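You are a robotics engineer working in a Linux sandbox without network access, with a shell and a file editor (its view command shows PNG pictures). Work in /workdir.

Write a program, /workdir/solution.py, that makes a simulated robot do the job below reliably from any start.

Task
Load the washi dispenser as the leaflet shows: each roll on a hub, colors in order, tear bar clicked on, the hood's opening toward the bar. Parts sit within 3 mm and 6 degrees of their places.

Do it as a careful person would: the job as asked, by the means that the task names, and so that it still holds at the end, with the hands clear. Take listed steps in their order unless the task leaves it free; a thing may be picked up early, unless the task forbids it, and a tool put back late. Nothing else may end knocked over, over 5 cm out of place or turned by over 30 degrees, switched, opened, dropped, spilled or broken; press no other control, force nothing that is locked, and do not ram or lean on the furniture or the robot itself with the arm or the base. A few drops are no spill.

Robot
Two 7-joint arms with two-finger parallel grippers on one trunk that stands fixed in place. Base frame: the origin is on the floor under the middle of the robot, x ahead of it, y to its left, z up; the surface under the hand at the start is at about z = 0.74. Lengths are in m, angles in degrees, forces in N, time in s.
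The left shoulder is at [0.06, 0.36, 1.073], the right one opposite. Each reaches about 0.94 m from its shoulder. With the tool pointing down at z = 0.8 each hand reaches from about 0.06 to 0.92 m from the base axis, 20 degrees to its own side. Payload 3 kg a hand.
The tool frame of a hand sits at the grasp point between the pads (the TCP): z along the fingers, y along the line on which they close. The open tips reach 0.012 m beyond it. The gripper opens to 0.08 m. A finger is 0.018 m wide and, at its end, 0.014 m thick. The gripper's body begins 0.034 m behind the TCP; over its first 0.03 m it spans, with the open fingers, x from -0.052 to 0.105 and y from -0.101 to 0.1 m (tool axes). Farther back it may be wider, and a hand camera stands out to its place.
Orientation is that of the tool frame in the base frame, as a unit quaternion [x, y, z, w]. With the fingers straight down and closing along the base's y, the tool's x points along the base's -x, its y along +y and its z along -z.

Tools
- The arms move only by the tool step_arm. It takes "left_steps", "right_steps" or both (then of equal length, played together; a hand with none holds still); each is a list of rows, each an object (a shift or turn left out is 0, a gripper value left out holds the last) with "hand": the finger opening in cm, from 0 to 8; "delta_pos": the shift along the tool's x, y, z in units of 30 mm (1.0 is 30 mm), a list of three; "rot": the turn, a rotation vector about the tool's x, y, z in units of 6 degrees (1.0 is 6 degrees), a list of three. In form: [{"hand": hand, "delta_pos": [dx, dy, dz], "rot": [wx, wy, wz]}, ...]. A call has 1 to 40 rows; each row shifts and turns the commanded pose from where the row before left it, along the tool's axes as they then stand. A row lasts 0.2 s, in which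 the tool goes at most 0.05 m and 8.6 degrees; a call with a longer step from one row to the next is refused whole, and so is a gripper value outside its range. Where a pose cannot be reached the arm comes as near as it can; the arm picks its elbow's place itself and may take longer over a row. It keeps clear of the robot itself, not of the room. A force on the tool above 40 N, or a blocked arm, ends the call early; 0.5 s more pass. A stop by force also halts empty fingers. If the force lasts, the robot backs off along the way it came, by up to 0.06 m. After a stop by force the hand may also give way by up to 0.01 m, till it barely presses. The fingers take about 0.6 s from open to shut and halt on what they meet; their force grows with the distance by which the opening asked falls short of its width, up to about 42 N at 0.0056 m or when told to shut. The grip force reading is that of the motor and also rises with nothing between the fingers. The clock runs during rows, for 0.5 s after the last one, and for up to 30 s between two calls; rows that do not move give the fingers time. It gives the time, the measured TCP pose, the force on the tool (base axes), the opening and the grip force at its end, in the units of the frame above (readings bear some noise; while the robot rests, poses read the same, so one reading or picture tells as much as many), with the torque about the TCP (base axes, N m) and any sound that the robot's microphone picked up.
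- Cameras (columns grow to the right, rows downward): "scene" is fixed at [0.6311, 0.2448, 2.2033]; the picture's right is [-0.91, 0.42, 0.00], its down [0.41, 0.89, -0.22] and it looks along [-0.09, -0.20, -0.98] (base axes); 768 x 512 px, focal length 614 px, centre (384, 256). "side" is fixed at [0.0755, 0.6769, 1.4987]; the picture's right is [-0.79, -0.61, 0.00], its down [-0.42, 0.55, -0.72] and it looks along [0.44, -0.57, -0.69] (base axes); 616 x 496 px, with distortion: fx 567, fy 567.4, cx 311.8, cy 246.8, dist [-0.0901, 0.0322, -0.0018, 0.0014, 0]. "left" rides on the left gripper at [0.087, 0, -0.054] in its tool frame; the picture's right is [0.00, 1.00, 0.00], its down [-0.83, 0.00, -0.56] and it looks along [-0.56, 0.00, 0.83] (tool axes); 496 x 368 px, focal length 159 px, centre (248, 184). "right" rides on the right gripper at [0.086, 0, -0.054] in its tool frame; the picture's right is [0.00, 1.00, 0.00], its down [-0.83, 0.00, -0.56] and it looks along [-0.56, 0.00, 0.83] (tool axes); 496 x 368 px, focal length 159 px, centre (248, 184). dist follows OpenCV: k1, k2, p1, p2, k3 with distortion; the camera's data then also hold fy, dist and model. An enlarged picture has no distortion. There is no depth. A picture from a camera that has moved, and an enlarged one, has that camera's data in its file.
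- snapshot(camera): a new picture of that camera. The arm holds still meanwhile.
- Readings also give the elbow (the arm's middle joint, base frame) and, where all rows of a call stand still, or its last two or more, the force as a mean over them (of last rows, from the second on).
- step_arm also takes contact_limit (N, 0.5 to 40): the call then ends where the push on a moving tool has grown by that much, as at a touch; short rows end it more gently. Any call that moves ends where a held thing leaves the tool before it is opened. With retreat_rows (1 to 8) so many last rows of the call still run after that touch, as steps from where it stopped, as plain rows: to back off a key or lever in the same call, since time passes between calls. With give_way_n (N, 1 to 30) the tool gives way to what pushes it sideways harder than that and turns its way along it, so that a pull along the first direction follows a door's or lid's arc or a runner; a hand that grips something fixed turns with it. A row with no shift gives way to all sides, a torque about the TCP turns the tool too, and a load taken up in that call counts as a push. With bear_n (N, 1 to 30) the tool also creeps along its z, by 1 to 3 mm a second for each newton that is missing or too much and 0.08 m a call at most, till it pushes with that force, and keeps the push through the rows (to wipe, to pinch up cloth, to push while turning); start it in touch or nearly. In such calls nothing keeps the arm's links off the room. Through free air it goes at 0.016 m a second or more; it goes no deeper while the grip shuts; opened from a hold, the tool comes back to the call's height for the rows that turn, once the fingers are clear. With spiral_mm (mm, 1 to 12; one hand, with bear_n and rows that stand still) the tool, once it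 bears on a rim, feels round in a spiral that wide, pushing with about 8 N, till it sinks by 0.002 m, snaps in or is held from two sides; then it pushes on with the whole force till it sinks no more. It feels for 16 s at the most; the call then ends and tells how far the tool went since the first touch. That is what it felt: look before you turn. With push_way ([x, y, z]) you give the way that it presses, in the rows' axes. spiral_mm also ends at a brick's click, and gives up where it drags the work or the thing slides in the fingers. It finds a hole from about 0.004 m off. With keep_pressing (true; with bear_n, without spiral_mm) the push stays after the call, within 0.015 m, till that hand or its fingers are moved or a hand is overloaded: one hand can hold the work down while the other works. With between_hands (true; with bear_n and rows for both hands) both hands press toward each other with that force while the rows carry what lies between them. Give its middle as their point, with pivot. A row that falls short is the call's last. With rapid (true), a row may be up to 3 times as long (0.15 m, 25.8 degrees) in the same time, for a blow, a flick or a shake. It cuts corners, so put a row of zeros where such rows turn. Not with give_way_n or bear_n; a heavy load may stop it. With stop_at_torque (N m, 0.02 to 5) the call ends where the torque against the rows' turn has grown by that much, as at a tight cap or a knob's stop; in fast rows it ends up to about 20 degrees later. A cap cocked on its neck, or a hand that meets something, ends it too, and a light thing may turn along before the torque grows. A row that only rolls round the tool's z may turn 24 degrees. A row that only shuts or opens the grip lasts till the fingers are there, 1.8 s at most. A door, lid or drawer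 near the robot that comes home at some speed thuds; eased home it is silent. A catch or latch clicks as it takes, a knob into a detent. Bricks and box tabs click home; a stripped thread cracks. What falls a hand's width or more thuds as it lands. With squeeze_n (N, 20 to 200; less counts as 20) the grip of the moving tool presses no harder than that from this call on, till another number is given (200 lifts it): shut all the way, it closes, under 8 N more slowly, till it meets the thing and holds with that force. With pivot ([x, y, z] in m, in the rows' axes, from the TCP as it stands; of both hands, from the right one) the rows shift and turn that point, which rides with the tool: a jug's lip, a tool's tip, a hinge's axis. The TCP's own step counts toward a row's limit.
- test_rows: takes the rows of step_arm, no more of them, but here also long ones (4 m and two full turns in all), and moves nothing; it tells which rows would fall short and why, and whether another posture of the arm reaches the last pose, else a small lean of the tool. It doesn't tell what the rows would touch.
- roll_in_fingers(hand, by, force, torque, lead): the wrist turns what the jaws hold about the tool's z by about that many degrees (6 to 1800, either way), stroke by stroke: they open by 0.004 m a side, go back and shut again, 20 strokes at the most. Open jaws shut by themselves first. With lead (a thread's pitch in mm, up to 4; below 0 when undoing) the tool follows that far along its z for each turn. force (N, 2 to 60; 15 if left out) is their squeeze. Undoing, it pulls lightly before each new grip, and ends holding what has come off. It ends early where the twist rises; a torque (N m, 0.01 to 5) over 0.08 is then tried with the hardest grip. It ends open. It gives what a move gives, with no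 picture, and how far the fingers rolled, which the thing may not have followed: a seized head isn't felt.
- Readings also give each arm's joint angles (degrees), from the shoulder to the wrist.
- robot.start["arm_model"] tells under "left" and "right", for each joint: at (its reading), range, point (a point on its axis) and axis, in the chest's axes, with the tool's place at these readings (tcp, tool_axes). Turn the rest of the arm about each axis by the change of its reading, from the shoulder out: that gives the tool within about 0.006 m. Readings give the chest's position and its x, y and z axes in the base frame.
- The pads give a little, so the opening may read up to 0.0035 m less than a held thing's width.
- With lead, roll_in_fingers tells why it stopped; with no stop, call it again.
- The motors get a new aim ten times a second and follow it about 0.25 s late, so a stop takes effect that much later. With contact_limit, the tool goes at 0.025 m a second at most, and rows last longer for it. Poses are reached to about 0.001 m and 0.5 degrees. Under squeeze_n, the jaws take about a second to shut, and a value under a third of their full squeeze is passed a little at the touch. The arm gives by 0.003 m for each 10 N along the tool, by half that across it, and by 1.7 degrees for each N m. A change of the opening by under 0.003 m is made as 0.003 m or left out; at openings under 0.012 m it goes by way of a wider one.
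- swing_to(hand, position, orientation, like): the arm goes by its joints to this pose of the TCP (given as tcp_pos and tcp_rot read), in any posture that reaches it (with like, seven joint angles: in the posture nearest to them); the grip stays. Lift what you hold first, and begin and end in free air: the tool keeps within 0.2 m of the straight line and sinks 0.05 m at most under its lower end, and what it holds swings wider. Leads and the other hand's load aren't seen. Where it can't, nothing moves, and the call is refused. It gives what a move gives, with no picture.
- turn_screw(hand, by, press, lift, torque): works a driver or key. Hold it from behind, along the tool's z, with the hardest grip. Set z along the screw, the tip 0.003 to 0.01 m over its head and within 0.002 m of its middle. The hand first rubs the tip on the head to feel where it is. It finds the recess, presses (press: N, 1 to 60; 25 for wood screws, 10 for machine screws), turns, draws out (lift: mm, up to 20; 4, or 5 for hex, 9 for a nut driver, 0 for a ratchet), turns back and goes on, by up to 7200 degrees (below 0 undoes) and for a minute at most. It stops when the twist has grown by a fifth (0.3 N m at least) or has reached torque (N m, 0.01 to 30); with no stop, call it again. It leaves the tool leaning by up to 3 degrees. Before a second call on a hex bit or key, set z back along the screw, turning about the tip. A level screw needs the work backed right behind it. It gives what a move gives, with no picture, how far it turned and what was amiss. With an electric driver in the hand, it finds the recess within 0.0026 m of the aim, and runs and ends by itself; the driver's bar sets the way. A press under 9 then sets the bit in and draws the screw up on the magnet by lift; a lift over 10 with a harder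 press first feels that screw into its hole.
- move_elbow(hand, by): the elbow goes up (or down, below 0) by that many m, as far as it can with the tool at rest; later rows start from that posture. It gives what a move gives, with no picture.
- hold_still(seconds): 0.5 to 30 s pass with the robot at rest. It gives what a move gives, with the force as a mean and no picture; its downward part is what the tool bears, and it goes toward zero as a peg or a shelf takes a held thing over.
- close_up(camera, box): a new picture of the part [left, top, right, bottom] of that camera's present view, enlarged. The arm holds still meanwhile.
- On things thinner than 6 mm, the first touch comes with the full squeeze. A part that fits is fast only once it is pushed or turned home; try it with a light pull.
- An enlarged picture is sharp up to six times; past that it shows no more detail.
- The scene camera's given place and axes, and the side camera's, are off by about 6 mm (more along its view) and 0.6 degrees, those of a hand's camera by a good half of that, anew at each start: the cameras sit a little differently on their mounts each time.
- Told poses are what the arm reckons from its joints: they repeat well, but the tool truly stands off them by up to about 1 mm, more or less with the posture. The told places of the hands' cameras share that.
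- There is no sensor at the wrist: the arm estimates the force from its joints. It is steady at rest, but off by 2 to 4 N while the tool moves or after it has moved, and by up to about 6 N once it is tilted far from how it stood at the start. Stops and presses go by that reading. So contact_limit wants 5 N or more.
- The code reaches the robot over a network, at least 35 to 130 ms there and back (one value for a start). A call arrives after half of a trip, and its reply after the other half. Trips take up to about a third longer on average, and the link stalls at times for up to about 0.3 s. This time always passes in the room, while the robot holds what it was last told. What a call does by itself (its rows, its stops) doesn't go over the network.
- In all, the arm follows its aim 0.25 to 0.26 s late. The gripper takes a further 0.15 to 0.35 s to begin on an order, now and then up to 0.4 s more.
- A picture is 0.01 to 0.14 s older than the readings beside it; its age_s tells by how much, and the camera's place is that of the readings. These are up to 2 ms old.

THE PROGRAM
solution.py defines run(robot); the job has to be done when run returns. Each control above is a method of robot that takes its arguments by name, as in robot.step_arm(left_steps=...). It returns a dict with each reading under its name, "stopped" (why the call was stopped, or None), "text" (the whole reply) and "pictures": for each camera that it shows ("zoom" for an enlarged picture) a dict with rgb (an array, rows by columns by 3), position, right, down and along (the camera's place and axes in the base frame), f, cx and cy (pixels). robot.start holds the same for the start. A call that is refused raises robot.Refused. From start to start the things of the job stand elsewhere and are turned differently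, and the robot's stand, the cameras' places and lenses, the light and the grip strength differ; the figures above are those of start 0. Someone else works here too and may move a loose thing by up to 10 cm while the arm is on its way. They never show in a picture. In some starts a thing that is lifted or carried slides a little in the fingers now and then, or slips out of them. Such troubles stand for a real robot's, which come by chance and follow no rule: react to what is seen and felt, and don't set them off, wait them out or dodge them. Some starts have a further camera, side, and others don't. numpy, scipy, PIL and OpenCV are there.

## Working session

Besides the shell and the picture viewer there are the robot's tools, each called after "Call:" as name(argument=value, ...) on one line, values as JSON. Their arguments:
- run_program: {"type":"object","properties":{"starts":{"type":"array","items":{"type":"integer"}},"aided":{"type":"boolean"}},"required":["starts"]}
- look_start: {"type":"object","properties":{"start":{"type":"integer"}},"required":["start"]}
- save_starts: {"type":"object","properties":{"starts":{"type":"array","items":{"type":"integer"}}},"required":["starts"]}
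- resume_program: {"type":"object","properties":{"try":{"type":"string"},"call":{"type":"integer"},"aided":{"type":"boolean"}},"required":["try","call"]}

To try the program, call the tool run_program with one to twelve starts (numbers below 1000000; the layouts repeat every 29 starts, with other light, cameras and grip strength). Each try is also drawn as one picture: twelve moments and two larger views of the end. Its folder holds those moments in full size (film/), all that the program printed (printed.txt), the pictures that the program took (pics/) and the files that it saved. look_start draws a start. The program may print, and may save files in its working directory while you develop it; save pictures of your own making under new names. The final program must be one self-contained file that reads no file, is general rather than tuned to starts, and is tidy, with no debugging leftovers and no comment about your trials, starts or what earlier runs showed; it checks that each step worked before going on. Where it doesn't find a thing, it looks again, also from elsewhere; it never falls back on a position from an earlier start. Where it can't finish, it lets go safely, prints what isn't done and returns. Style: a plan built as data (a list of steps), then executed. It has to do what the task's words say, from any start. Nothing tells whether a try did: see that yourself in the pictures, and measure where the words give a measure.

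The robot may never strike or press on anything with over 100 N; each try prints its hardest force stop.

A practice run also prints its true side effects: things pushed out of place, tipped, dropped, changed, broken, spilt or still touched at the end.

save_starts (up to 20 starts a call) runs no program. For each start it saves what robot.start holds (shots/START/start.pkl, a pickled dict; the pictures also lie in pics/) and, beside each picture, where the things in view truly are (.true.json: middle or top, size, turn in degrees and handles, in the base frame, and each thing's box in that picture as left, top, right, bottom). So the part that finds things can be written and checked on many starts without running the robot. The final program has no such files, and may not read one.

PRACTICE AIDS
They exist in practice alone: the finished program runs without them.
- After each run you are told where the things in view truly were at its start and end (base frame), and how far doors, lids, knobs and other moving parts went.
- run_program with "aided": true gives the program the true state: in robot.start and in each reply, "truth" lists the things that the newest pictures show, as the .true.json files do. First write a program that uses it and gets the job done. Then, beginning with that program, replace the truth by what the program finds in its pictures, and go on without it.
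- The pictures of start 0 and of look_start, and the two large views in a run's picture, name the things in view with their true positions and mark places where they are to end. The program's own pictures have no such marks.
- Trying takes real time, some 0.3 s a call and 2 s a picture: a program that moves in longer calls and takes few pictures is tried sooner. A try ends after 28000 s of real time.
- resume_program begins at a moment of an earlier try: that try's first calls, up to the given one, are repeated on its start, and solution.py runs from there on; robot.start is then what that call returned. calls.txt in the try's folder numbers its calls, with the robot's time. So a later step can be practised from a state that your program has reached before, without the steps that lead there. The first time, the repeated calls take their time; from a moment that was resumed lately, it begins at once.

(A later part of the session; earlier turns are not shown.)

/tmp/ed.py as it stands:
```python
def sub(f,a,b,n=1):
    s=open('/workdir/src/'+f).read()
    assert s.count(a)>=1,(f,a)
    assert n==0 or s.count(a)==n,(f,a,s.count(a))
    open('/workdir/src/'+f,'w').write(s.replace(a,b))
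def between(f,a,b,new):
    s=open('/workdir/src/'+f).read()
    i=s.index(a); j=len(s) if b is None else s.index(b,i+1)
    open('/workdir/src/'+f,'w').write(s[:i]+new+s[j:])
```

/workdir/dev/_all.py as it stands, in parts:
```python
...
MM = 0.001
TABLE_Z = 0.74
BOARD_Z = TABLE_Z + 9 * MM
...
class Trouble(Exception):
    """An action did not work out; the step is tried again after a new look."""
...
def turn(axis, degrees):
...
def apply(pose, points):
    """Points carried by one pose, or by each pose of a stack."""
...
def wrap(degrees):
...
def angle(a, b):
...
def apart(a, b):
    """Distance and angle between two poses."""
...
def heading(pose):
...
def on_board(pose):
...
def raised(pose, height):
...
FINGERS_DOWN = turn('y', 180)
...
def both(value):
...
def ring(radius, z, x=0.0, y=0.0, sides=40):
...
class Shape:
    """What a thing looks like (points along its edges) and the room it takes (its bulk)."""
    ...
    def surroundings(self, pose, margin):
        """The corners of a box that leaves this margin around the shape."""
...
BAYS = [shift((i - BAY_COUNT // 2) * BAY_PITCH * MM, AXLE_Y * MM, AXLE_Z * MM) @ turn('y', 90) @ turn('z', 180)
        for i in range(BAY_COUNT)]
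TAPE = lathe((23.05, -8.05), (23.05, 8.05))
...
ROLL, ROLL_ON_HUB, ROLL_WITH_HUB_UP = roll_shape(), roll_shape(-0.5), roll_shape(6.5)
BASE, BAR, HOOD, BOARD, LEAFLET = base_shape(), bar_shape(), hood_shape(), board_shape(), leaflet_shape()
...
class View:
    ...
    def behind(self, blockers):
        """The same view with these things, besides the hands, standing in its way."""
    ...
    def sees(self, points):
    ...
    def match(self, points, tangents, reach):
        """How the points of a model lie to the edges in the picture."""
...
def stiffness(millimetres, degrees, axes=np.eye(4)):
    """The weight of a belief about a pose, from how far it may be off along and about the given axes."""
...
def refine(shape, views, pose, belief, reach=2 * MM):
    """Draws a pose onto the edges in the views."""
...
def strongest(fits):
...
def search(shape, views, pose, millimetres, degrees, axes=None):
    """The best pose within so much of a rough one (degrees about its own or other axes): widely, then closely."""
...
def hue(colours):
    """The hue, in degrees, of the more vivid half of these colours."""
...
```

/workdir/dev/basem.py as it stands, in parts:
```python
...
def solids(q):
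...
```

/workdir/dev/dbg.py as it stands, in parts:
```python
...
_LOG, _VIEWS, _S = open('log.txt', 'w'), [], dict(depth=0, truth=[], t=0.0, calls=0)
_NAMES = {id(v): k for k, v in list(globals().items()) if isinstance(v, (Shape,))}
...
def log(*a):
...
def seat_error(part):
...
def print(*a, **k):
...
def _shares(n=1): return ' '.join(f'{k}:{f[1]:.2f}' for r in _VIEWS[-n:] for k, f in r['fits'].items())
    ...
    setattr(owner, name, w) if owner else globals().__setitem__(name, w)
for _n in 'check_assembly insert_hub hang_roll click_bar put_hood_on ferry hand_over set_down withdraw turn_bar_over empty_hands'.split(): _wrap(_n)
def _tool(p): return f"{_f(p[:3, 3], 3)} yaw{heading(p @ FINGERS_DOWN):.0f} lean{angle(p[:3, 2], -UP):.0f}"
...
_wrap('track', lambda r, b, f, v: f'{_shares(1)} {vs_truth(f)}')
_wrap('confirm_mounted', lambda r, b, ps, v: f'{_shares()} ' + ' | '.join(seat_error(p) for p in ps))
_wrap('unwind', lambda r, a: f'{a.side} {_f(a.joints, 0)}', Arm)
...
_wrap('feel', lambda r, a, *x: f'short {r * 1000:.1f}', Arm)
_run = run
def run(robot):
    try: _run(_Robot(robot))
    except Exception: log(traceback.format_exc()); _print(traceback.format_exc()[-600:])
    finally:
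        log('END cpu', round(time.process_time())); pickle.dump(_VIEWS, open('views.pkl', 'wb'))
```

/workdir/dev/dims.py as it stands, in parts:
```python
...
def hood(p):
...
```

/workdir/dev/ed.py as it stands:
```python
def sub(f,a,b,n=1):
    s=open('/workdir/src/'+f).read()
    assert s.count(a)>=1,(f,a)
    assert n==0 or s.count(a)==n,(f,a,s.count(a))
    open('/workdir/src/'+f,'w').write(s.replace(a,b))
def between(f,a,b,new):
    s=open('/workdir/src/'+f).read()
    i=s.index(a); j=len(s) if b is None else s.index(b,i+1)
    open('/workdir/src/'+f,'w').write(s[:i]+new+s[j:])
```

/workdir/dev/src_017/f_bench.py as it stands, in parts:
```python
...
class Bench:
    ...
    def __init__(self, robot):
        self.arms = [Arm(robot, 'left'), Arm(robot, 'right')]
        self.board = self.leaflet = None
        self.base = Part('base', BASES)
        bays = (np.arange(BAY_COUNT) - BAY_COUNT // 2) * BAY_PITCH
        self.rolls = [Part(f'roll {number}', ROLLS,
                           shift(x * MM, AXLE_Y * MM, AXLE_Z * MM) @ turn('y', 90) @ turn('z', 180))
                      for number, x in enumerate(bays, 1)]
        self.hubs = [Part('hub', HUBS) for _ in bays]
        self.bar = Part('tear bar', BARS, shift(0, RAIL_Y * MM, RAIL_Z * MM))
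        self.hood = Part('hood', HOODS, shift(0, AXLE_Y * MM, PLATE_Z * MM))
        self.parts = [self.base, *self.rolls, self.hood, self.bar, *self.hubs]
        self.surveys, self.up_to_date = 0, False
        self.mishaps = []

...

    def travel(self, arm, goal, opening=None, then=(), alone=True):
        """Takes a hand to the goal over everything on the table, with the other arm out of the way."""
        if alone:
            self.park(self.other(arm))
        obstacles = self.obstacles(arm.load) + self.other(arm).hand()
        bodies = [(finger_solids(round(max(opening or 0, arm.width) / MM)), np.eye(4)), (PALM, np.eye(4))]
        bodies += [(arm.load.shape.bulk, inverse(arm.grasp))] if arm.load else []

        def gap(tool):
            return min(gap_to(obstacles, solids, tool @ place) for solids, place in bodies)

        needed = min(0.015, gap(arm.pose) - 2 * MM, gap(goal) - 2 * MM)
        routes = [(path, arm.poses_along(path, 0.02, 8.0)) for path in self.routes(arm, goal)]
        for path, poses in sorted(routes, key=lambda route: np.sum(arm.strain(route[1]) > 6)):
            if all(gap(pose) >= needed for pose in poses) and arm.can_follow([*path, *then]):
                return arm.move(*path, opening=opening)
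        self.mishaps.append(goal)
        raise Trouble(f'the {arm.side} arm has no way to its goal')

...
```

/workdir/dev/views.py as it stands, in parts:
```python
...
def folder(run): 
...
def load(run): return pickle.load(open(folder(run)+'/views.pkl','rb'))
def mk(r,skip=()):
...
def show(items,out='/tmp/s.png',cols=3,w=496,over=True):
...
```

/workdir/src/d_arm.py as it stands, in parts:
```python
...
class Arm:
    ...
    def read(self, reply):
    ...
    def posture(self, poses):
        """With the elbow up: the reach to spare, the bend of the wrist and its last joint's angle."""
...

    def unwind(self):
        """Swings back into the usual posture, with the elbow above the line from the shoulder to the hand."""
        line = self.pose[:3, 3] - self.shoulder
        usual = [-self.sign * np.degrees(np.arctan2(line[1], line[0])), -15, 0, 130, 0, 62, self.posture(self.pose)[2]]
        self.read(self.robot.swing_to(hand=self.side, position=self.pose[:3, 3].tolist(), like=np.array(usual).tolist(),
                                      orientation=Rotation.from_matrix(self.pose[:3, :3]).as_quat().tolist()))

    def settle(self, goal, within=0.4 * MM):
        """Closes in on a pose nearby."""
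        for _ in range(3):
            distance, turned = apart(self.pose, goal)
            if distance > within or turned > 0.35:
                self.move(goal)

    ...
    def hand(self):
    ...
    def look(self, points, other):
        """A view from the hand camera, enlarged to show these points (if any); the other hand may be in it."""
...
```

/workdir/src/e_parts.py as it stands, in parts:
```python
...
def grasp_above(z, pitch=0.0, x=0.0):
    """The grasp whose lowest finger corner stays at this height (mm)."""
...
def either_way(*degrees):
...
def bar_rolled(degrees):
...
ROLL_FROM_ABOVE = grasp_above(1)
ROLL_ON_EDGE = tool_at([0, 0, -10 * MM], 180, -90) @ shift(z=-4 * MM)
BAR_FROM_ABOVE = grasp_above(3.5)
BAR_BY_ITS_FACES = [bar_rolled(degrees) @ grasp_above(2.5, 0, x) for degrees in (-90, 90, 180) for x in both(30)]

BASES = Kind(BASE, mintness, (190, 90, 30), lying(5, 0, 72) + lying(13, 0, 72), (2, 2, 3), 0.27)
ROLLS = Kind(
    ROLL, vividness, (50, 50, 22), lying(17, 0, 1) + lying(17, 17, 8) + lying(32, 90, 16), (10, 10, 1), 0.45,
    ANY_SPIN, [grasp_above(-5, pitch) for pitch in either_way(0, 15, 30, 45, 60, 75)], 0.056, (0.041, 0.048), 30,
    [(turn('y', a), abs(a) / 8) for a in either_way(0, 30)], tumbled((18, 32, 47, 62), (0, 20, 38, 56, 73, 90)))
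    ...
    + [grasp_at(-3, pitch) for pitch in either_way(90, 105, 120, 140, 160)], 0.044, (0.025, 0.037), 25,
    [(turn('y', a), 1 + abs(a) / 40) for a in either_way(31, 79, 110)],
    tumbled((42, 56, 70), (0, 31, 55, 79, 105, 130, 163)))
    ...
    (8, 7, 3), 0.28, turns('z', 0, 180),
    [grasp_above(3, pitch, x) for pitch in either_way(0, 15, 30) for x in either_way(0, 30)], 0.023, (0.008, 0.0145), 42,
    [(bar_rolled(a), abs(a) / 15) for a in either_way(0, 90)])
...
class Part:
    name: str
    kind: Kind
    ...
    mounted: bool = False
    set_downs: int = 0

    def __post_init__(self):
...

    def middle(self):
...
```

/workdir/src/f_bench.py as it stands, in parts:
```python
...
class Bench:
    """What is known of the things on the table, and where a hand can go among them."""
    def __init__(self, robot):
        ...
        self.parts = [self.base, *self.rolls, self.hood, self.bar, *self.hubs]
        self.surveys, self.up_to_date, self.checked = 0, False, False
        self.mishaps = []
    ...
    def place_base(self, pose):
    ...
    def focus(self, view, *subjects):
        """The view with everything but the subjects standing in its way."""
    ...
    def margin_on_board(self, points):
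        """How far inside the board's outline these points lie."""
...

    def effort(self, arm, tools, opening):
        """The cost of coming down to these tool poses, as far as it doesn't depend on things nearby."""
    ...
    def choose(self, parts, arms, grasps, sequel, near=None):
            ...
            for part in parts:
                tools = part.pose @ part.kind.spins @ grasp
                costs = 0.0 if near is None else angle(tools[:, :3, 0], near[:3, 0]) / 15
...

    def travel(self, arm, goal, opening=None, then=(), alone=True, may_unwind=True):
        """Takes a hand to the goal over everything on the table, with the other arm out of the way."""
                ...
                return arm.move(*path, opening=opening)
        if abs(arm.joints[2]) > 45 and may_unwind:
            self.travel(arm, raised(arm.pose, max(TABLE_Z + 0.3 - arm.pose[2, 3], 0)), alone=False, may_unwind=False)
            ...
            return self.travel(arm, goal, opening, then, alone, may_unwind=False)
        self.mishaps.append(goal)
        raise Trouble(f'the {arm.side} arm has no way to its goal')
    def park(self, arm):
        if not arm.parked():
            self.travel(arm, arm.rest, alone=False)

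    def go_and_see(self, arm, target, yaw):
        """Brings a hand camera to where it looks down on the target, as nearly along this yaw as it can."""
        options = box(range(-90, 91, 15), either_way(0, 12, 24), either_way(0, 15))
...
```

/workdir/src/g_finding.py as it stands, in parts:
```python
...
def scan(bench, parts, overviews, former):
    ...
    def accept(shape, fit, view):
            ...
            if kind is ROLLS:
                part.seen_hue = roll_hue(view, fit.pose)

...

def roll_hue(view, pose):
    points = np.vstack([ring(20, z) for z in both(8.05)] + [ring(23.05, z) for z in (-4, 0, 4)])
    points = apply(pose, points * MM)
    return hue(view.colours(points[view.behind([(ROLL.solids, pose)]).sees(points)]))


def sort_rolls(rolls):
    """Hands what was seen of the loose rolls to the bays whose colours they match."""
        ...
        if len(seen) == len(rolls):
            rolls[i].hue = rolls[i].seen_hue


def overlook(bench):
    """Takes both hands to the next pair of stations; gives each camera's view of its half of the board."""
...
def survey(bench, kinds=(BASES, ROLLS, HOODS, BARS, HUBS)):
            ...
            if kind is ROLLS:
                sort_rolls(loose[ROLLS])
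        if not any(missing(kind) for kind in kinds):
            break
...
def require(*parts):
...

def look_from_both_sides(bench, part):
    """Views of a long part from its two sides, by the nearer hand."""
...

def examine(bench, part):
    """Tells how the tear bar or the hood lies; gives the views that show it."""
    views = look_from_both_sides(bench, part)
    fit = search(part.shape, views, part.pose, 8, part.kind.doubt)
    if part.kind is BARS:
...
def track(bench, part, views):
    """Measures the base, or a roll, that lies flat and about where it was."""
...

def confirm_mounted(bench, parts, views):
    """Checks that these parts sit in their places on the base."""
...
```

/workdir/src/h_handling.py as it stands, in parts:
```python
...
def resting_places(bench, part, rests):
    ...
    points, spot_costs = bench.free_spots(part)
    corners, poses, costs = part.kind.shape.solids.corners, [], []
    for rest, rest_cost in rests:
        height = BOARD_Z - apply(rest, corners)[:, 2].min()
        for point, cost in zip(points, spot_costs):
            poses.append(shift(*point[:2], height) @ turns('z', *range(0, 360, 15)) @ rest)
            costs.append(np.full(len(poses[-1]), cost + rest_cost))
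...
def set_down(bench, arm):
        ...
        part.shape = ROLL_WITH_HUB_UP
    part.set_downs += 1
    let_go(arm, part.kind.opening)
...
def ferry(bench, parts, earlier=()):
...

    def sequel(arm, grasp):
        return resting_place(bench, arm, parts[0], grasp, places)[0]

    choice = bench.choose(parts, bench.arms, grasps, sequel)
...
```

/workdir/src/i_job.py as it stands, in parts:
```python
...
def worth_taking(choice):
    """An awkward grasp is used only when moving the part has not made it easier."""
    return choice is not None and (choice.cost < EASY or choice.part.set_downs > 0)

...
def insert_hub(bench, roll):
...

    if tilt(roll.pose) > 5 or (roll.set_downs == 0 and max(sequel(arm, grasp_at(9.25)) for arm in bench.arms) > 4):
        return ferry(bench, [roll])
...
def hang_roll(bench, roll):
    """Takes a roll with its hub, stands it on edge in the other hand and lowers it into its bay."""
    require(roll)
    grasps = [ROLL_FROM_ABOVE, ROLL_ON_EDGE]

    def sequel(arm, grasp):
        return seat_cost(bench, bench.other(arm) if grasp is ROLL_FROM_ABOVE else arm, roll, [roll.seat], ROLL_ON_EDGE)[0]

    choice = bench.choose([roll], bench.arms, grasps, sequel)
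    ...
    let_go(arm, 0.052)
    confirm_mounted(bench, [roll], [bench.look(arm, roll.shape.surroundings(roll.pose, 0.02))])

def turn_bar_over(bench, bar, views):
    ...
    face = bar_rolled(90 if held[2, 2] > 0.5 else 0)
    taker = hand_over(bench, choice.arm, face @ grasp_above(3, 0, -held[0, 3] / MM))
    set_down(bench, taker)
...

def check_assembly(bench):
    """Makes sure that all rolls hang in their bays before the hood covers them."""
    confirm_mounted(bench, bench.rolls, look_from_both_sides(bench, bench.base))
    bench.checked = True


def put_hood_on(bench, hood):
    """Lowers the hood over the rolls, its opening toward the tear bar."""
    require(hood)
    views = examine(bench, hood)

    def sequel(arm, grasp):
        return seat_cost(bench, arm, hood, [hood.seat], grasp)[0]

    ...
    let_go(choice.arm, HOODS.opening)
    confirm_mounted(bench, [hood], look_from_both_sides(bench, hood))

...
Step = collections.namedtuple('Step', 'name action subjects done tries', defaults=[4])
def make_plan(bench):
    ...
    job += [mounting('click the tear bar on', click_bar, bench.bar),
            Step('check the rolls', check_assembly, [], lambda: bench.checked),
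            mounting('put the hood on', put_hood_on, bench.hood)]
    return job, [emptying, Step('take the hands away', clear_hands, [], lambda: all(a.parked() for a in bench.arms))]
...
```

```bash
cd /workdir; cat > dev/stats.py <<'E'
import sys,re,glob,collections,numpy as np,pickle
for f in sorted(glob.glob(f'/workdir/runs/{sys.argv[1]}*/log.txt')):
    V=pickle.load(open(f.replace('log.txt','views.pkl'),'rb')); G=collections.defaultdict(list)
    cal=[re.search(r'(left|right).*?(\(.*?\))',l).group(2) for l in open(f) if 'calibrate_camera ' in l and '!' not in l]
    for l in open(f):
        m=re.match(r'\s*\d+ c\d+\s+v(\d+)\s+(inspect|measure_load) .*err\((.*?)\)',l)
        if m: G[V[int(m.group(1))-1]['side'][0],m.group(2)[0]].append([float(x) for x in m.group(3).split(',')])
    print(f.split('/')[-2],*cal)
    print('   ',' | '.join(f"{k[0]}{k[1]} n{len(a)} z {np.mean(a,0)[2]:.1f}±{np.std(a,0)[2]:.1f} xy {np.sqrt(np.mean(np.array(a)[:,:2]**2)):.1f}" for k,a in sorted(G.items())))
E
python dev/stats.py 018; python dev/stats.py 017; grep -E "calibrate_camera|inspect" runs/018_start25/log.txt | head -12 | cut -c1-180
```

```text
018_start12 (-0.7,-4.3,-4.7,-0.8,1.8,1.7) (-0.8,0.1,1.4,-3.5,-2.2,-1.1)
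    li n7 z 0.1±0.3 xy 0.5 | lm n8 z 0.0±0.3 xy 0.7 | ri n35 z -0.1±0.5 xy 0.5 | rm n31 z -0.2±0.4 xy 0.6
018_start17 (-1.5,0.9,3.2,-2.4,-2.3,-0.8) (2.2,3.0,-2.1,8.6,1.0,-0.5)
    li n11 z -0.2±0.4 xy 0.4 | lm n9 z -0.4±0.5 xy 0.5 | ri n14 z 0.4±0.5 xy 0.6 | rm n20 z 0.5±0.9 xy 0.6
018_start2 (-0.2,-0.5,6.4,1.4,0.9,0.7) (-1.6,0.9,4.4,-3.4,1.3,1.9)
    li n13 z 0.4±0.3 xy 0.5 | lm n11 z 0.2±0.2 xy 0.4 | ri n9 z 0.2±0.3 xy 0.3 | rm n20 z 0.1±0.3 xy 0.4
018_start25 (2.0,0.4,-7.9,4.6,1.7,-0.8) (2.2,-1.4,-1.7,-0.8,-0.6,-2.0)
    lm n2 z 0.6±0.0 xy 0.4 | ri n15 z -2.3±1.4 xy 0.6 | rm n3 z -0.2±0.2 xy 1.0
018_start3 (-1.0,1.0,1.6,-0.2,-3.2,-1.6) (2.7,-1.5,-0.4,1.6,-2.7,-3.0)
    li n8 z -0.4±0.5 xy 0.5 | lm n16 z -0.3±0.3 xy 0.8 | ri n16 z -0.0±0.4 xy 0.4 | rm n16 z -0.1±0.4 xy 0.5
018_start7 (2.1,0.4,2.9,0.6,1.8,0.1) (3.6,2.6,-5.4,-2.6,-1.2,-3.1)
    li n14 z 0.5±0.3 xy 0.8 | lm n14 z -0.0±0.5 xy 0.4 | ri n6 z -0.2±0.3 xy 0.5 | rm n16 z 0.1±0.5 xy 0.4
017_start0 (-3.2,-0.5,-4.2,1.0,-4.4,-1.2) (-0.8,-5.1,0.3,4.6,4.8,3.8)
    li n14 z 0.5±0.3 xy 0.6 | lm n17 z 0.1±0.4 xy 0.4 | ri n9 z 0.7±0.5 xy 0.9 | rm n16 z 0.5±0.4 xy 0.7
017_start12 (-0.6,-4.1,-4.8,-0.1,1.4,1.1) (-0.7,-0.0,1.5,-3.6,-2.3,-1.3)
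    li n8 z -6.7±11.7 xy 101.2 | lm n9 z 0.3±0.3 xy 0.6 | ri n12 z 0.3±0.4 xy 0.7 | rm n14 z -0.3±0.4 xy 0.7
017_start17 (-1.6,0.9,3.3,-2.6,-1.8,-0.6) (2.2,2.8,-2.0,8.1,0.7,-0.6)
    li n12 z 0.1±0.4 xy 0.5 | lm n9 z -0.2±0.6 xy 0.6 | ri n8 z 0.3±0.5 xy 0.6 | rm n17 z 0.5±0.9 xy 0.7
017_start19 (1.9,-0.2,11.8,3.8,-0.8,-0.3) (-1.2,-1.9,5.0,3.3,-1.4,-0.4)
    li n13 z 0.4±0.4 xy 0.4 | lm n15 z 0.0±0.4 xy 0.7 | ri n12 z -0.0±0.4 xy 0.4 | rm n20 z -0.0±0.4 xy 0.4
017_start3 (-1.0,1.0,1.3,-0.1,-3.3,-1.6) (2.7,-1.4,-0.4,1.9,-2.7,-3.3)
    lm n9 z 0.0±0.3 xy 0.7 | ri n24 z 0.0±0.4 xy 0.4 | rm n23 z -0.1±0.3 xy 0.6
017_start9 (1.7,-0.5,-0.8,2.4,-0.0,-1.0) (-0.8,-1.8,-1.5,-0.7,-4.2,-2.6)
    li n8 z 0.5±0.6 xy 0.6 | lm n23 z 1.0±1.0 xy 0.6 | ri n27 z -0.0±0.4 xy 1.0 | rm n26 z -0.6±0.4 xy 0.8
   27 c29  v11   calibrate_camera left BASE:0.47 BASE:0.45 BASE:0.46 BASE:0.51 (2.0,0.4,-7.9,4.6,1.7,-0.8) base BASE (0.681,-0.160,0.773) t0 y-89.7 err(-0.2,0.0,0.4) T0 Y-90.0
   49 c43  v15   calibrate_camera right BASE:0.46 BASE:0.47 BASE:0.49 BASE:0.53 (2.2,-1.4,-1.7,-0.8,-0.6,-2.0) base BASE (0.681,-0.160,0.773) t0 y-89.5 err(0.0,0.5,0.4) T0 Y-90.0
   81 c73  v37    inspect HUB:0.78 hub HUB (0.715,-0.469,0.764) t0 err(0.3,0.6,0.9) T0
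  106 c96  v40    inspect ROLL_WITH_HUB_UP:0.66 roll 1 ROLL_WITH_HUB_UP (0.573,0.081,0.757) t0 err(-0.4,0.5,0.4) T0
  109 c99  v41    inspect ROLL_WITH_HUB_UP:0.69 roll 1 ROLL_WITH_HUB_UP (0.573,0.081,0.757) t0 err(-0.3,0.4,-0.1) T0
  165 c140 v47     inspect ROLL:0.84 roll 2 ROLL (0.852,-0.100,0.754) t1 err(-1.0,-0.1,-2.9) T0
  198 c168 v65     inspect ROLL:0.84 roll 2 ROLL (0.852,-0.100,0.753) t1 err(-1.2,0.2,-3.8) T0
  236 c198 v85     inspect ROLL:0.82 roll 2 ROLL (0.852,-0.100,0.754) t0 err(-0.8,-0.0,-3.5) T0
  269 c224 v101    inspect ROLL:0.85 roll 2 ROLL (0.852,-0.100,0.754) t0 err(-0.6,-0.0,-3.0) T0
  302 c252 v119    inspect ROLL:0.86 roll 2 ROLL (0.852,-0.101,0.754) t0 err(-0.5,-0.9,-2.9) T0
  333 c278 v135    inspect ROLL:0.84 roll 2 ROLL (0.853,-0.101,0.755) t0 err(-0.4,-1.0,-2.5) T0
  378 c320 v167    inspect ROLL:0.85 roll 2 ROLL (0.852,-0.100,0.753) t1 err(-1.0,0.4,-3.6) T0
```

```bash
cd /workdir; python - <<'E'
import sys; sys.path.insert(0,'/workdir/dev')
from views import *
V=load('018_start25'); show([(i,V[i-1]) for i in (47,119)],cols=2,w=744)
for i in (47,65,119):
    r=V[i-1]; v=mk(r); p=r['fits']['ROLL'][0]
    print(r['tool'][:3,3], v.eye, [ (t['centre'],t.get('size')) for t in r['truth'] if 'roll' in t['name']])
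    for dz in (0,0.003):
        f=refine(ROLL,[v],raised(p,dz),stiffness((5,5,0.1),2)); print('  ',f.pose[:3,3],f.share)
E
```

```text
[ 0.8499 -0.1     0.8225] [ 0.7682 -0.157   0.8526] [([0.689, -0.095, 0.788], [0.046, 0.046, 0.016]), ([0.853, -0.1, 0.757], [0.046, 0.046, 0.016]), ([0.544, -0.106, 0.753], [0.046, 0.046, 0.016]), ([0.575, 0.218, 0.757], [0.046, 0.046, 0.016]), ([0.554, -0.224, 0.754], [0.046, 0.046, 0.016])]
   [ 0.852  -0.1001  0.7541] 0.8271272495498498
   [ 0.8504 -0.1012  0.757 ] 0.41447860747792536
[ 0.8498 -0.1044  0.8223] [ 0.8784 -0.0628  0.9128] [([0.689, -0.095, 0.788], [0.046, 0.046, 0.016]), ([0.853, -0.1, 0.757], [0.046, 0.046, 0.016]), ([0.544, -0.106, 0.753], [0.046, 0.046, 0.016]), ([0.575, 0.218, 0.757], [0.046, 0.046, 0.016]), ([0.554, -0.224, 0.754], [0.046, 0.046, 0.016])]
   [ 0.8518 -0.0998  0.7532] 0.826691702091077
   [ 0.8527 -0.099   0.7562] 0.5139679508104059
[ 0.8486 -0.0996  0.8214] [ 0.8852 -0.1349  0.9123] [([0.689, -0.095, 0.788], [0.046, 0.046, 0.016]), ([0.853, -0.1, 0.757], [0.046, 0.046, 0.016]), ([0.544, -0.106, 0.753], [0.046, 0.046, 0.016]), ([0.575, 0.218, 0.757], [0.046, 0.046, 0.016]), ([0.554, -0.224, 0.754], [0.046, 0.046, 0.016])]
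   [ 0.8525 -0.1009  0.7541] 0.8581071614529361
   [ 0.8534 -0.1018  0.757 ] 0.5053868224940662
```

View /tmp/s.png

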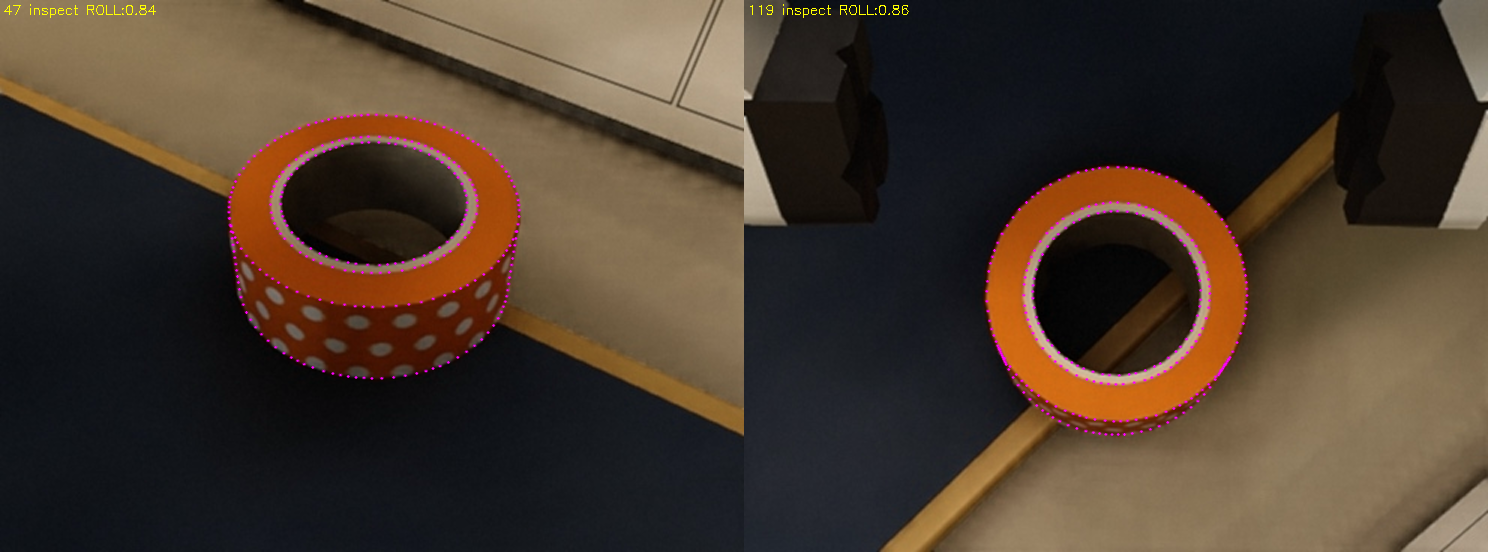

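```bash
cd /workdir; python - <<'E'
import sys; sys.path.insert(0,'/workdir/dev')
from ed import *
sub('f_bench.py','''    def effort(self''','''    def sunk(self, part):
        """How far a part seems to lie below what it rests on, as it does when an arm's told pose is off."""
        corners = apply(part.pose, part.shape.solids.corners)
        floor = np.where(self.margin_on_board(corners) > 3 * MM, BOARD_Z, TABLE_Z)
        return np.clip((floor - corners[:, 2]).max(), 0, 5 * MM)

    def effort(self''')
sub('f_bench.py','tools = part.pose @ part.kind.spins @ grasp','tools = raised(part.pose, self.sunk(part)) @ part.kind.spins @ grasp')
between('f_bench.py','''        if abs(arm.joints[2]) > 45 and may_unwind''','''        self.mishaps.append(goal)''','''        if arm.wound() and goal is not arm.rest:
            self.park(arm)
            return self.travel(arm, goal, opening, then, alone)
''')
sub('f_bench.py','then=(), alone=True, may_unwind=True):','then=(), alone=True):')
sub('f_bench.py','''            self.travel(arm, arm.rest, alone=False)
''','''            self.travel(arm, arm.rest, alone=False)
        if arm.wound():
            arm.unwind()
''')
between('d_arm.py','    def unwind(self','    def settle(','''    def wound(self):
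        """The shoulder's first and third joints can wind against each other until one is at its end."""
        return abs(self.joints[2]) > 40

    def unwind(self):
        """Swings back into the usual posture. At the place of rest that hardly moves the hand."""
        line = self.pose[:3, 3] - self.shoulder
        usual = [-self.sign * np.degrees(np.arctan2(line[1], line[0])), 0, 0, 120, 0, 60, self.posture(self.pose)[2]]
        self.read(self.robot.swing_to(hand=self.side, position=self.pose[:3, 3].tolist(), like=np.array(usual).tolist(),
                                      orientation=Rotation.from_matrix(self.pose[:3, :3]).as_quat().tolist()))
        if self.wound():
            raise Trouble(f'the {self.side} arm does not unwind')

''')
sub('e_parts.py','''BAR_BY_ITS_FACES = [bar_rolled(degrees) @ grasp_above(2.5, 0, x) for degrees in (-90, 90, 180) for x in both(30)]''',
'''BAR_BY_ITS_FACES = [bar_rolled(degrees) @ grasp_above(2.5, 0, x)
                    for degrees in (-90, 90, 180) for x in either_way(15, 30, 45, 60)]''')
sub('e_parts.py','for x in either_way(0, 30)], 0.023','for x in either_way(0, 30, 55)], 0.023')
sub('e_parts.py',"[(turn('y', a), 1 + abs(a) / 40) for a in either_way(31, 79, 110)]","[(turn('y', a), abs(a) / 15) for a in either_way(31, 79, 110)]")
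sub('i_job.py','''    def sequel(arm, grasp):
        return 0.0
''','''    def sequel(arm, grasp):
        return abs(abs(grasp[0, 3]) - 0.03) / 0.015
''')
sub('i_job.py','grasp_above(3, 0, -held[0, 3] / MM)','grasp_above(3, 0, held[0, 3] / MM - 60 * np.sign(held[0, 3]))')
sub('h_handling.py','''        for point, cost in zip(points, spot_costs):
''','''        for point, cost in zip(points, spot_costs + 3 * stale):
''')
sub('h_handling.py','''    corners, poses, costs = part.kind.shape.solids.corners, [], []
''','''    stale = [sum(np.linalg.norm(point[:2] - place[:2]) < 0.04 for place in part.set_downs) for point in points]
    corners, poses, costs = part.kind.shape.solids.corners, [], []
''')
sub('h_handling.py','spot_costs + 3 * stale','spot_costs + np.multiply(stale, 3)')
sub('h_handling.py','part.set_downs += 1','part.set_downs += (part.middle(),)')
sub('e_parts.py','    set_downs: int = 0\n','    set_downs: tuple = ()       # where it has been laid down\n')
sub('i_job.py','choice.part.set_downs > 0','len(choice.part.set_downs) > 0')
sub('i_job.py','roll.set_downs == 0 and','not roll.set_downs and')
# confirmation
between('g_finding.py','def look_from_both_sides','def examine','''def look_from_both_sides(bench, part, yaw):
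    """Views of a part along this yaw and against it, by the nearer hand."""
    arm, views = min(bench.arms, key=lambda arm: np.linalg.norm(arm.shoulder - part.middle())), []
    for way in sorted([yaw, yaw + 180], key=lambda way: abs(wrap(way - heading(arm.pose @ FINGERS_DOWN)))):
        bench.go_and_see(arm, part.middle(), way)
        views.append(bench.look(arm, part.shape.surroundings(part.pose, 0.015), part))
    return views


''')
sub('g_finding.py','views = look_from_both_sides(bench, part)\n','views = look_from_both_sides(bench, part, heading(part.pose) + 90)\n')
between('g_finding.py','def confirm_mounted',None,'''def in_place(bench, part, pose, millimetres, degrees):
    """Tells whether this pose of a part is that near to its place on the base."""
    place = bench.base.pose @ part.seat
    distance = np.linalg.norm(apply(pose, part.kind.shape.middle) - apply(place, part.kind.shape.middle))
    turned = 90 - abs(90 - angle(pose[:3, 2], place[:3, 2])) if part.shape.turned else apart(pose, place)[1]
    return distance < millimetres * MM and turned < degrees


def confirm_mounted(bench, part, views):
    """Tells from these views whether a part sits in its place, and notes it."""
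    track(bench, bench.base, views)
    place, views = bench.base.pose @ part.seat, [bench.focus(view, part) for view in views]
    fit = strongest([refine(part.shape, views, place, stiffness(2, 2)), search(part.shape, views, place, 4, (3, 3, 3))])
    part.mounted = fit.share > 0.65 * part.kind.least_share and in_place(bench, part, fit.pose, 2.8, 5.5)
    bench.place_base(bench.base.pose)
    return part.mounted
''')
sub('g_finding.py','''                sort_rolls(loose[ROLLS])
''','''                sort_rolls(bench, loose[ROLLS])
''')
sub('g_finding.py','def sort_rolls(rolls):','def sort_rolls(bench, rolls):')
sub('g_finding.py','''            rolls[i].hue = rolls[i].seen_hue
''','''            rolls[i].hue = rolls[i].seen_hue
        if in_place(bench, rolls[i], rolls[i].pose, 7, 20):
            rolls[i].pose, rolls[i].shape = bench.base.pose @ rolls[i].seat, ROLL_ON_HUB
''')
sub('g_finding.py','part.seen_hue = roll_hue(view, fit.pose)','part.seen_hue = roll_hue([bench.focus(view)], fit.pose)')
between('g_finding.py','def roll_hue','def sort_rolls','''def roll_hue(views, pose):
    points = np.vstack([ring(20, z) for z in both(8.05)] + [ring(23.05, z) for z in (-4, 0, 4)])
    points = apply(pose, points * MM)
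    colours = [view.colours(points)[view.sees(points)] for view in views]
    return hue(np.vstack(colours)) if any(map(len, colours)) else 180.0


''')
sub('i_job.py','''    require(roll)
    grasps = [ROLL_FROM_ABOVE, ROLL_ON_EDGE]
''','''    require(roll)
    if in_place(bench, roll, roll.pose, 7, 20):
        if confirm_mounted(bench, roll, look_from_both_sides(bench, roll, heading(bench.base.pose))):
            return
    grasps = [ROLL_FROM_ABOVE, ROLL_ON_EDGE]
''')
sub('i_job.py','confirm_mounted(bench, [roll], [bench.look','confirm_mounted(bench, roll, [bench.look')
between('i_job.py','def check_assembly','def put_hood_on','''def check_assembly(bench):
    """Makes sure that each bay shows its colour before the hood covers them."""
    views = look_from_both_sides(bench, bench.base, heading(bench.base.pose) + 90)
    track(bench, bench.base, views)
    for roll in bench.rolls:
        roll.mounted = abs(wrap(roll_hue([bench.focus(view) for view in views], roll.pose) - roll.hue)) < 18
        if not roll.mounted:
            raise Trouble(f'{roll.name} is not in its bay')
    bench.checked = True


''')
sub('i_job.py','''    views = examine(bench, hood)
''','''    views = examine(bench, hood)
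    if in_place(bench, hood, hood.pose, 7, 20) and confirm_mounted(bench, hood, views):
        return
''')
sub('i_job.py','confirm_mounted(bench, [hood], look_from_both_sides(bench, hood))','confirm_mounted(bench, hood, look_from_both_sides(bench, hood, heading(hood.pose) + 90))')
s=open('/workdir/dev/dbg.py').read()
s=s.replace("lambda r, b, ps, v: f'{_shares()} ' + ' | '.join(seat_error(p) for p in ps))","lambda r, b, p, v: f'{r} {_shares()} {seat_error(p)}')\n_wrap('roll_hue', lambda r, *a: f'{r:.0f}') if 0 else None")
s=s.replace("_run = run\n","""_STATES = []
_choose = Bench.choose
def _choose2(b, *a, **k):
    _STATES.append(dict(board=b.board, leaflet=b.leaflet, t=_S['t'], parts=[(p.pose, _NAMES[id(p.shape)], p.mounted) for p in b.parts])); return _choose(b, *a, **k)
Bench.choose = _choose2
_run = run
""").replace("pickle.dump(_VIEWS, open('views.pkl', 'wb'))","pickle.dump(_VIEWS, open('views.pkl', 'wb')); pickle.dump(_STATES, open('bench.pkl', 'wb'))")
open('/workdir/dev/dbg.py','w').write(s)
E
dev/build.sh; cat > /tmp/t.py <<'E'
import sys; sys.path.insert(0,'/workdir/dev')
from views import *
for s,idx in ((3,(147,148)),(7,(97,98)),(2,(105,106))):
    V=load(f'018_start{s}'); vs=[mk(V[i-1]) for i in idx]; base=on_board(V[idx[0]-1]['fits']['BASE'][0])
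    for v in vs: v.blockers=v.blockers+[(BASE.solids,base)]
    print([round(roll_hue(vs,base@b)) for b in BAYS], [l.split()[-1] for l in open(folder(f'018_start{s}')+'/log.txt') if l.startswith('        roll')][:5])
E
python /tmp/t.py
```

```text
1931 solution.py
[3, 27, 50, 121, -86] ['h3', 'h26', 'h49', 'h121', 'h-80']
[6, 26, 42, 108, -50] ['h4', 'h25', 'h48', 'h116', 'h-84']
[4, 22, 42, 93, -21] ['h4', 'h24', 'h45', 'h115', 'h-65']
```

```bash
cd /workdir; cat > /tmp/t.py <<'E'
import sys; sys.path.insert(0,'/workdir/dev')
from views import *
def hues(c):
    r,g,b=c.T; return np.degrees(np.arctan2(np.sqrt(3)*(g-b),2*r-g-b))
def frac(vs,pose,h):
    pts=apply(pose,np.vstack([ring(23.05,z,sides=90) for z in (-5,-2.5,0,2.5,5)])*MM)
    c=np.vstack([v.colours(pts)[v.behind(v.blockers[2:]+[(ROLL.solids,pose)]).sees(pts)] for v in vs])
    return round(float(np.mean((np.abs(wrap(hues(c)-h))<20))),2)
for s,idx in ((3,(147,148)),(7,(97,98)),(2,(105,106))):
    V=load(f'018_start{s}'); H=[float(l.split()[-1][1:]) for l in open(folder(f'018_start{s}')+'/log.txt') if l.startswith('        roll')][:5]
    for ii in (idx,(12,13),(14,15)):
        vs=[mk(V[i-1]) for i in ii]; base=on_board(V[ii[0]-1]['fits']['BASE'][0])
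        for v in vs: v.blockers=v.blockers+[(BASE.solids,base)]
        print(s,[frac(vs,base@b,h) for b,h in zip(BAYS,H)])
E
python /tmp/t.py
```

```text
3 [0.95, 1.0, 1.0, 0.96, 0.7]
3 [0.0, 0.0, 0.0, 0.03, 0.0]
3 [0.0, 0.0, 0.0, 0.01, 0.0]
7 [0.87, 1.0, 1.0, 0.78, 0.1]
7 [0.0, 0.0, 0.0, 0.07, 0.0]
7 [0.0, 0.0, 0.0, 0.1, 0.0]
2 [0.96, 1.0, 1.0, 0.54, 0.17]
2 [0.0, 0.0, 0.0, 0.88, 0.0]
2 [0.0, 0.0, 0.0, 0.78, 0.0]
```

```bash
cd /workdir; cat > /tmp/t.py <<'E'
import sys; sys.path.insert(0,'/workdir/dev')
from views import *
T=Shape([TAPE],step=1.5,turned=True)
for s,idx in ((3,(147,148)),(7,(97,98)),(2,(105,106))):
    V=load(f'018_start{s}')
    for ii in (idx,(12,13),(14,15)):
        vs=[mk(V[i-1],skip=('ROLL_ON_HUB',)) for i in ii]; base=on_board(V[ii[0]-1]['fits']['BASE'][0])
        for v in vs: v.blockers=v.blockers+[(BASE.solids,base)]
        for sh in (T,ROLL_ON_HUB):
            F=[refine(sh,vs,base@b,stiffness(1.5,1.5)) for b in BAYS]
            print(s,[round(float(f.share),2) for f in F],[round(1000*apart(f.pose,base@b)[0],1) for f,b in zip(F,BAYS)] if ii==idx else '')
E
python /tmp/t.py | sed 's/np.float64//g'
```

```text
3 [0.34, 0.37, 0.52, 0.24, 0.39] [(1.3), (1.1), (0.8), (0.7), (0.8)]
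3 [0.37, 0.33, 0.37, 0.18, 0.29] [(1.3), (1.1), (0.8), (0.8), (0.9)]
3 [0.06, 0.04, 0.05, 0.07, 0.06] 
3 [0.06, 0.05, 0.05, 0.06, 0.07] 
3 [0.1, 0.14, 0.17, 0.11, 0.1] 
3 [0.1, 0.12, 0.14, 0.11, 0.09] 
7 [0.38, 0.39, 0.47, 0.27, 0.44] [(1.0), (1.0), (1.2), (0.7), (0.5)]
7 [0.34, 0.32, 0.34, 0.21, 0.34] [(1.0), (1.1), (1.1), (0.8), (0.5)]
7 [0.09, 0.12, 0.2, 0.09, 0.1] 
7 [0.08, 0.13, 0.28, 0.09, 0.09] 
7 [0.08, 0.06, 0.08, 0.08, 0.07] 
7 [0.09, 0.07, 0.08, 0.08, 0.07] 
2 [0.33, 0.39, 0.56, 0.15, 0.31] [(1.2), (1.0), (1.1), (0.5), (0.4)]
2 [0.29, 0.3, 0.37, 0.15, 0.23] [(1.2), (1.0), (1.1), (0.9), (0.4)]
2 [0.07, 0.09, 0.19, 0.13, 0.07] 
2 [0.08, 0.05, 0.08, 0.05, 0.07] 
2 [0.08, 0.08, 0.06, 0.04, 0.04] 
2 [0.11, 0.06, 0.06, 0.06, 0.06] 
```

```bash
cd /workdir; python - <<'E'
import sys; sys.path.insert(0,'/workdir/dev')
from ed import *
between('i_job.py','def check_assembly','def put_hood_on','')
sub('i_job.py','''            Step('check the rolls', check_assembly, [], lambda: bench.checked),
''','')
sub('f_bench.py','self.surveys, self.up_to_date, self.checked = 0, False, False','self.surveys, self.up_to_date = 0, False')
between('g_finding.py','def roll_hue','def sort_rolls','''def roll_hue(view, pose):
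    points = np.vstack([ring(20, z) for z in both(8.05)] + [ring(23.05, z) for z in (-4, 0, 4)])
    points = apply(pose, points * MM)
    return hue(view.colours(points[view.behind([(ROLL.solids, pose)]).sees(points)]))


''')
sub('g_finding.py','roll_hue([bench.focus(view)], fit.pose)','roll_hue(view, fit.pose)')
s=open('/workdir/dev/dbg.py').read().replace("'check_assembly ","'")
open('/workdir/dev/dbg.py','w').write(s)
E
dev/build.sh; cat > dev/sum.py <<'E'
import sys,re,glob
for f in sorted(glob.glob(f'/workdir/runs/{sys.argv[1]}*/log.txt')):
    L=open(f).read().split('\n'); name=f.split('/')[-2]
    print(name, [l.split()[0]+'s '+l.split()[-1] for l in L if 'END cpu' in l], 'ferry',sum('> ferry' in l for l in L),'unwind',sum('unwind' in l for l in L),'stops',sum('STOP' in l for l in L))
    n=0
    for i,l in enumerate(L):
        if 'PRINT' in l or 'Traceback' in l or 'confirm_mounted False' in l or 'other arm' in l:
            n+=1
            if n<=int(sys.argv[2]) if len(sys.argv)>2 else n<=5 or 'Not done' in l or 'loaded' in l: print('   ',i+1,re.sub(r'\s+',' ',l)[:170])
    E=[re.search(r'(\(.*?\))',l).group(1) for l in L if 'confirm_mounted True' in l and '(' in l]
    if E: print('    seats',*E)
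E
grep -B9 -m1 "PRINT put a hub into roll 5: the hub is not" runs/018_start17/log.txt | cut -c1-170; grep -A16 -m1 "PRINT put a hub into roll 5: the hub is not" runs/018_start17/log.txt | grep " hub HUB"| cut -c1-170
```

```text
1918 solution.py
  615 c533 v131     measure_load ROLL:0.73 w44.9 held(0.4,-0.4,7.0) ax(-0,-0,-57) roll 5 ROLL (0.608,0.160,0.813) t0 err(-0.2,0.5,-0.3) T0
  619 c537 v131     feel short 0.6
  622 c540 v132     inspect ROLL:0.81 roll 5 ROLL (0.609,0.161,0.757) t0 err(-0.4,0.2,-0.2) T0
  622 c540 v132  > insert_hub roll 5
  622 c540 v132   choose hub right cost 1.1 (0.546,0.016,0.777) yaw-14 lean15
  626 c542 v132    travel l (0.552,0.601,1.051) yaw-0 lean0 J(-125,-9,97,120,10,60,-34)
  630 c544 v132   travel r (0.545,0.015,0.828) yaw-14 lean15 J(162,-60,-118,102,-46,62,75)
  630 c545 v133    ! inspect the hub is not where it was HUB:0.18
  630 c545 v133   ! insert_hub the hub is not where it was HUB:0.18
  630 c545 v133  PRINT put a hub into roll 5: the hub is not where it was
        hub HUB (0.569,0.010,0.764) t30 err(-0.1,0.5,0.6) T30 [9s]
```

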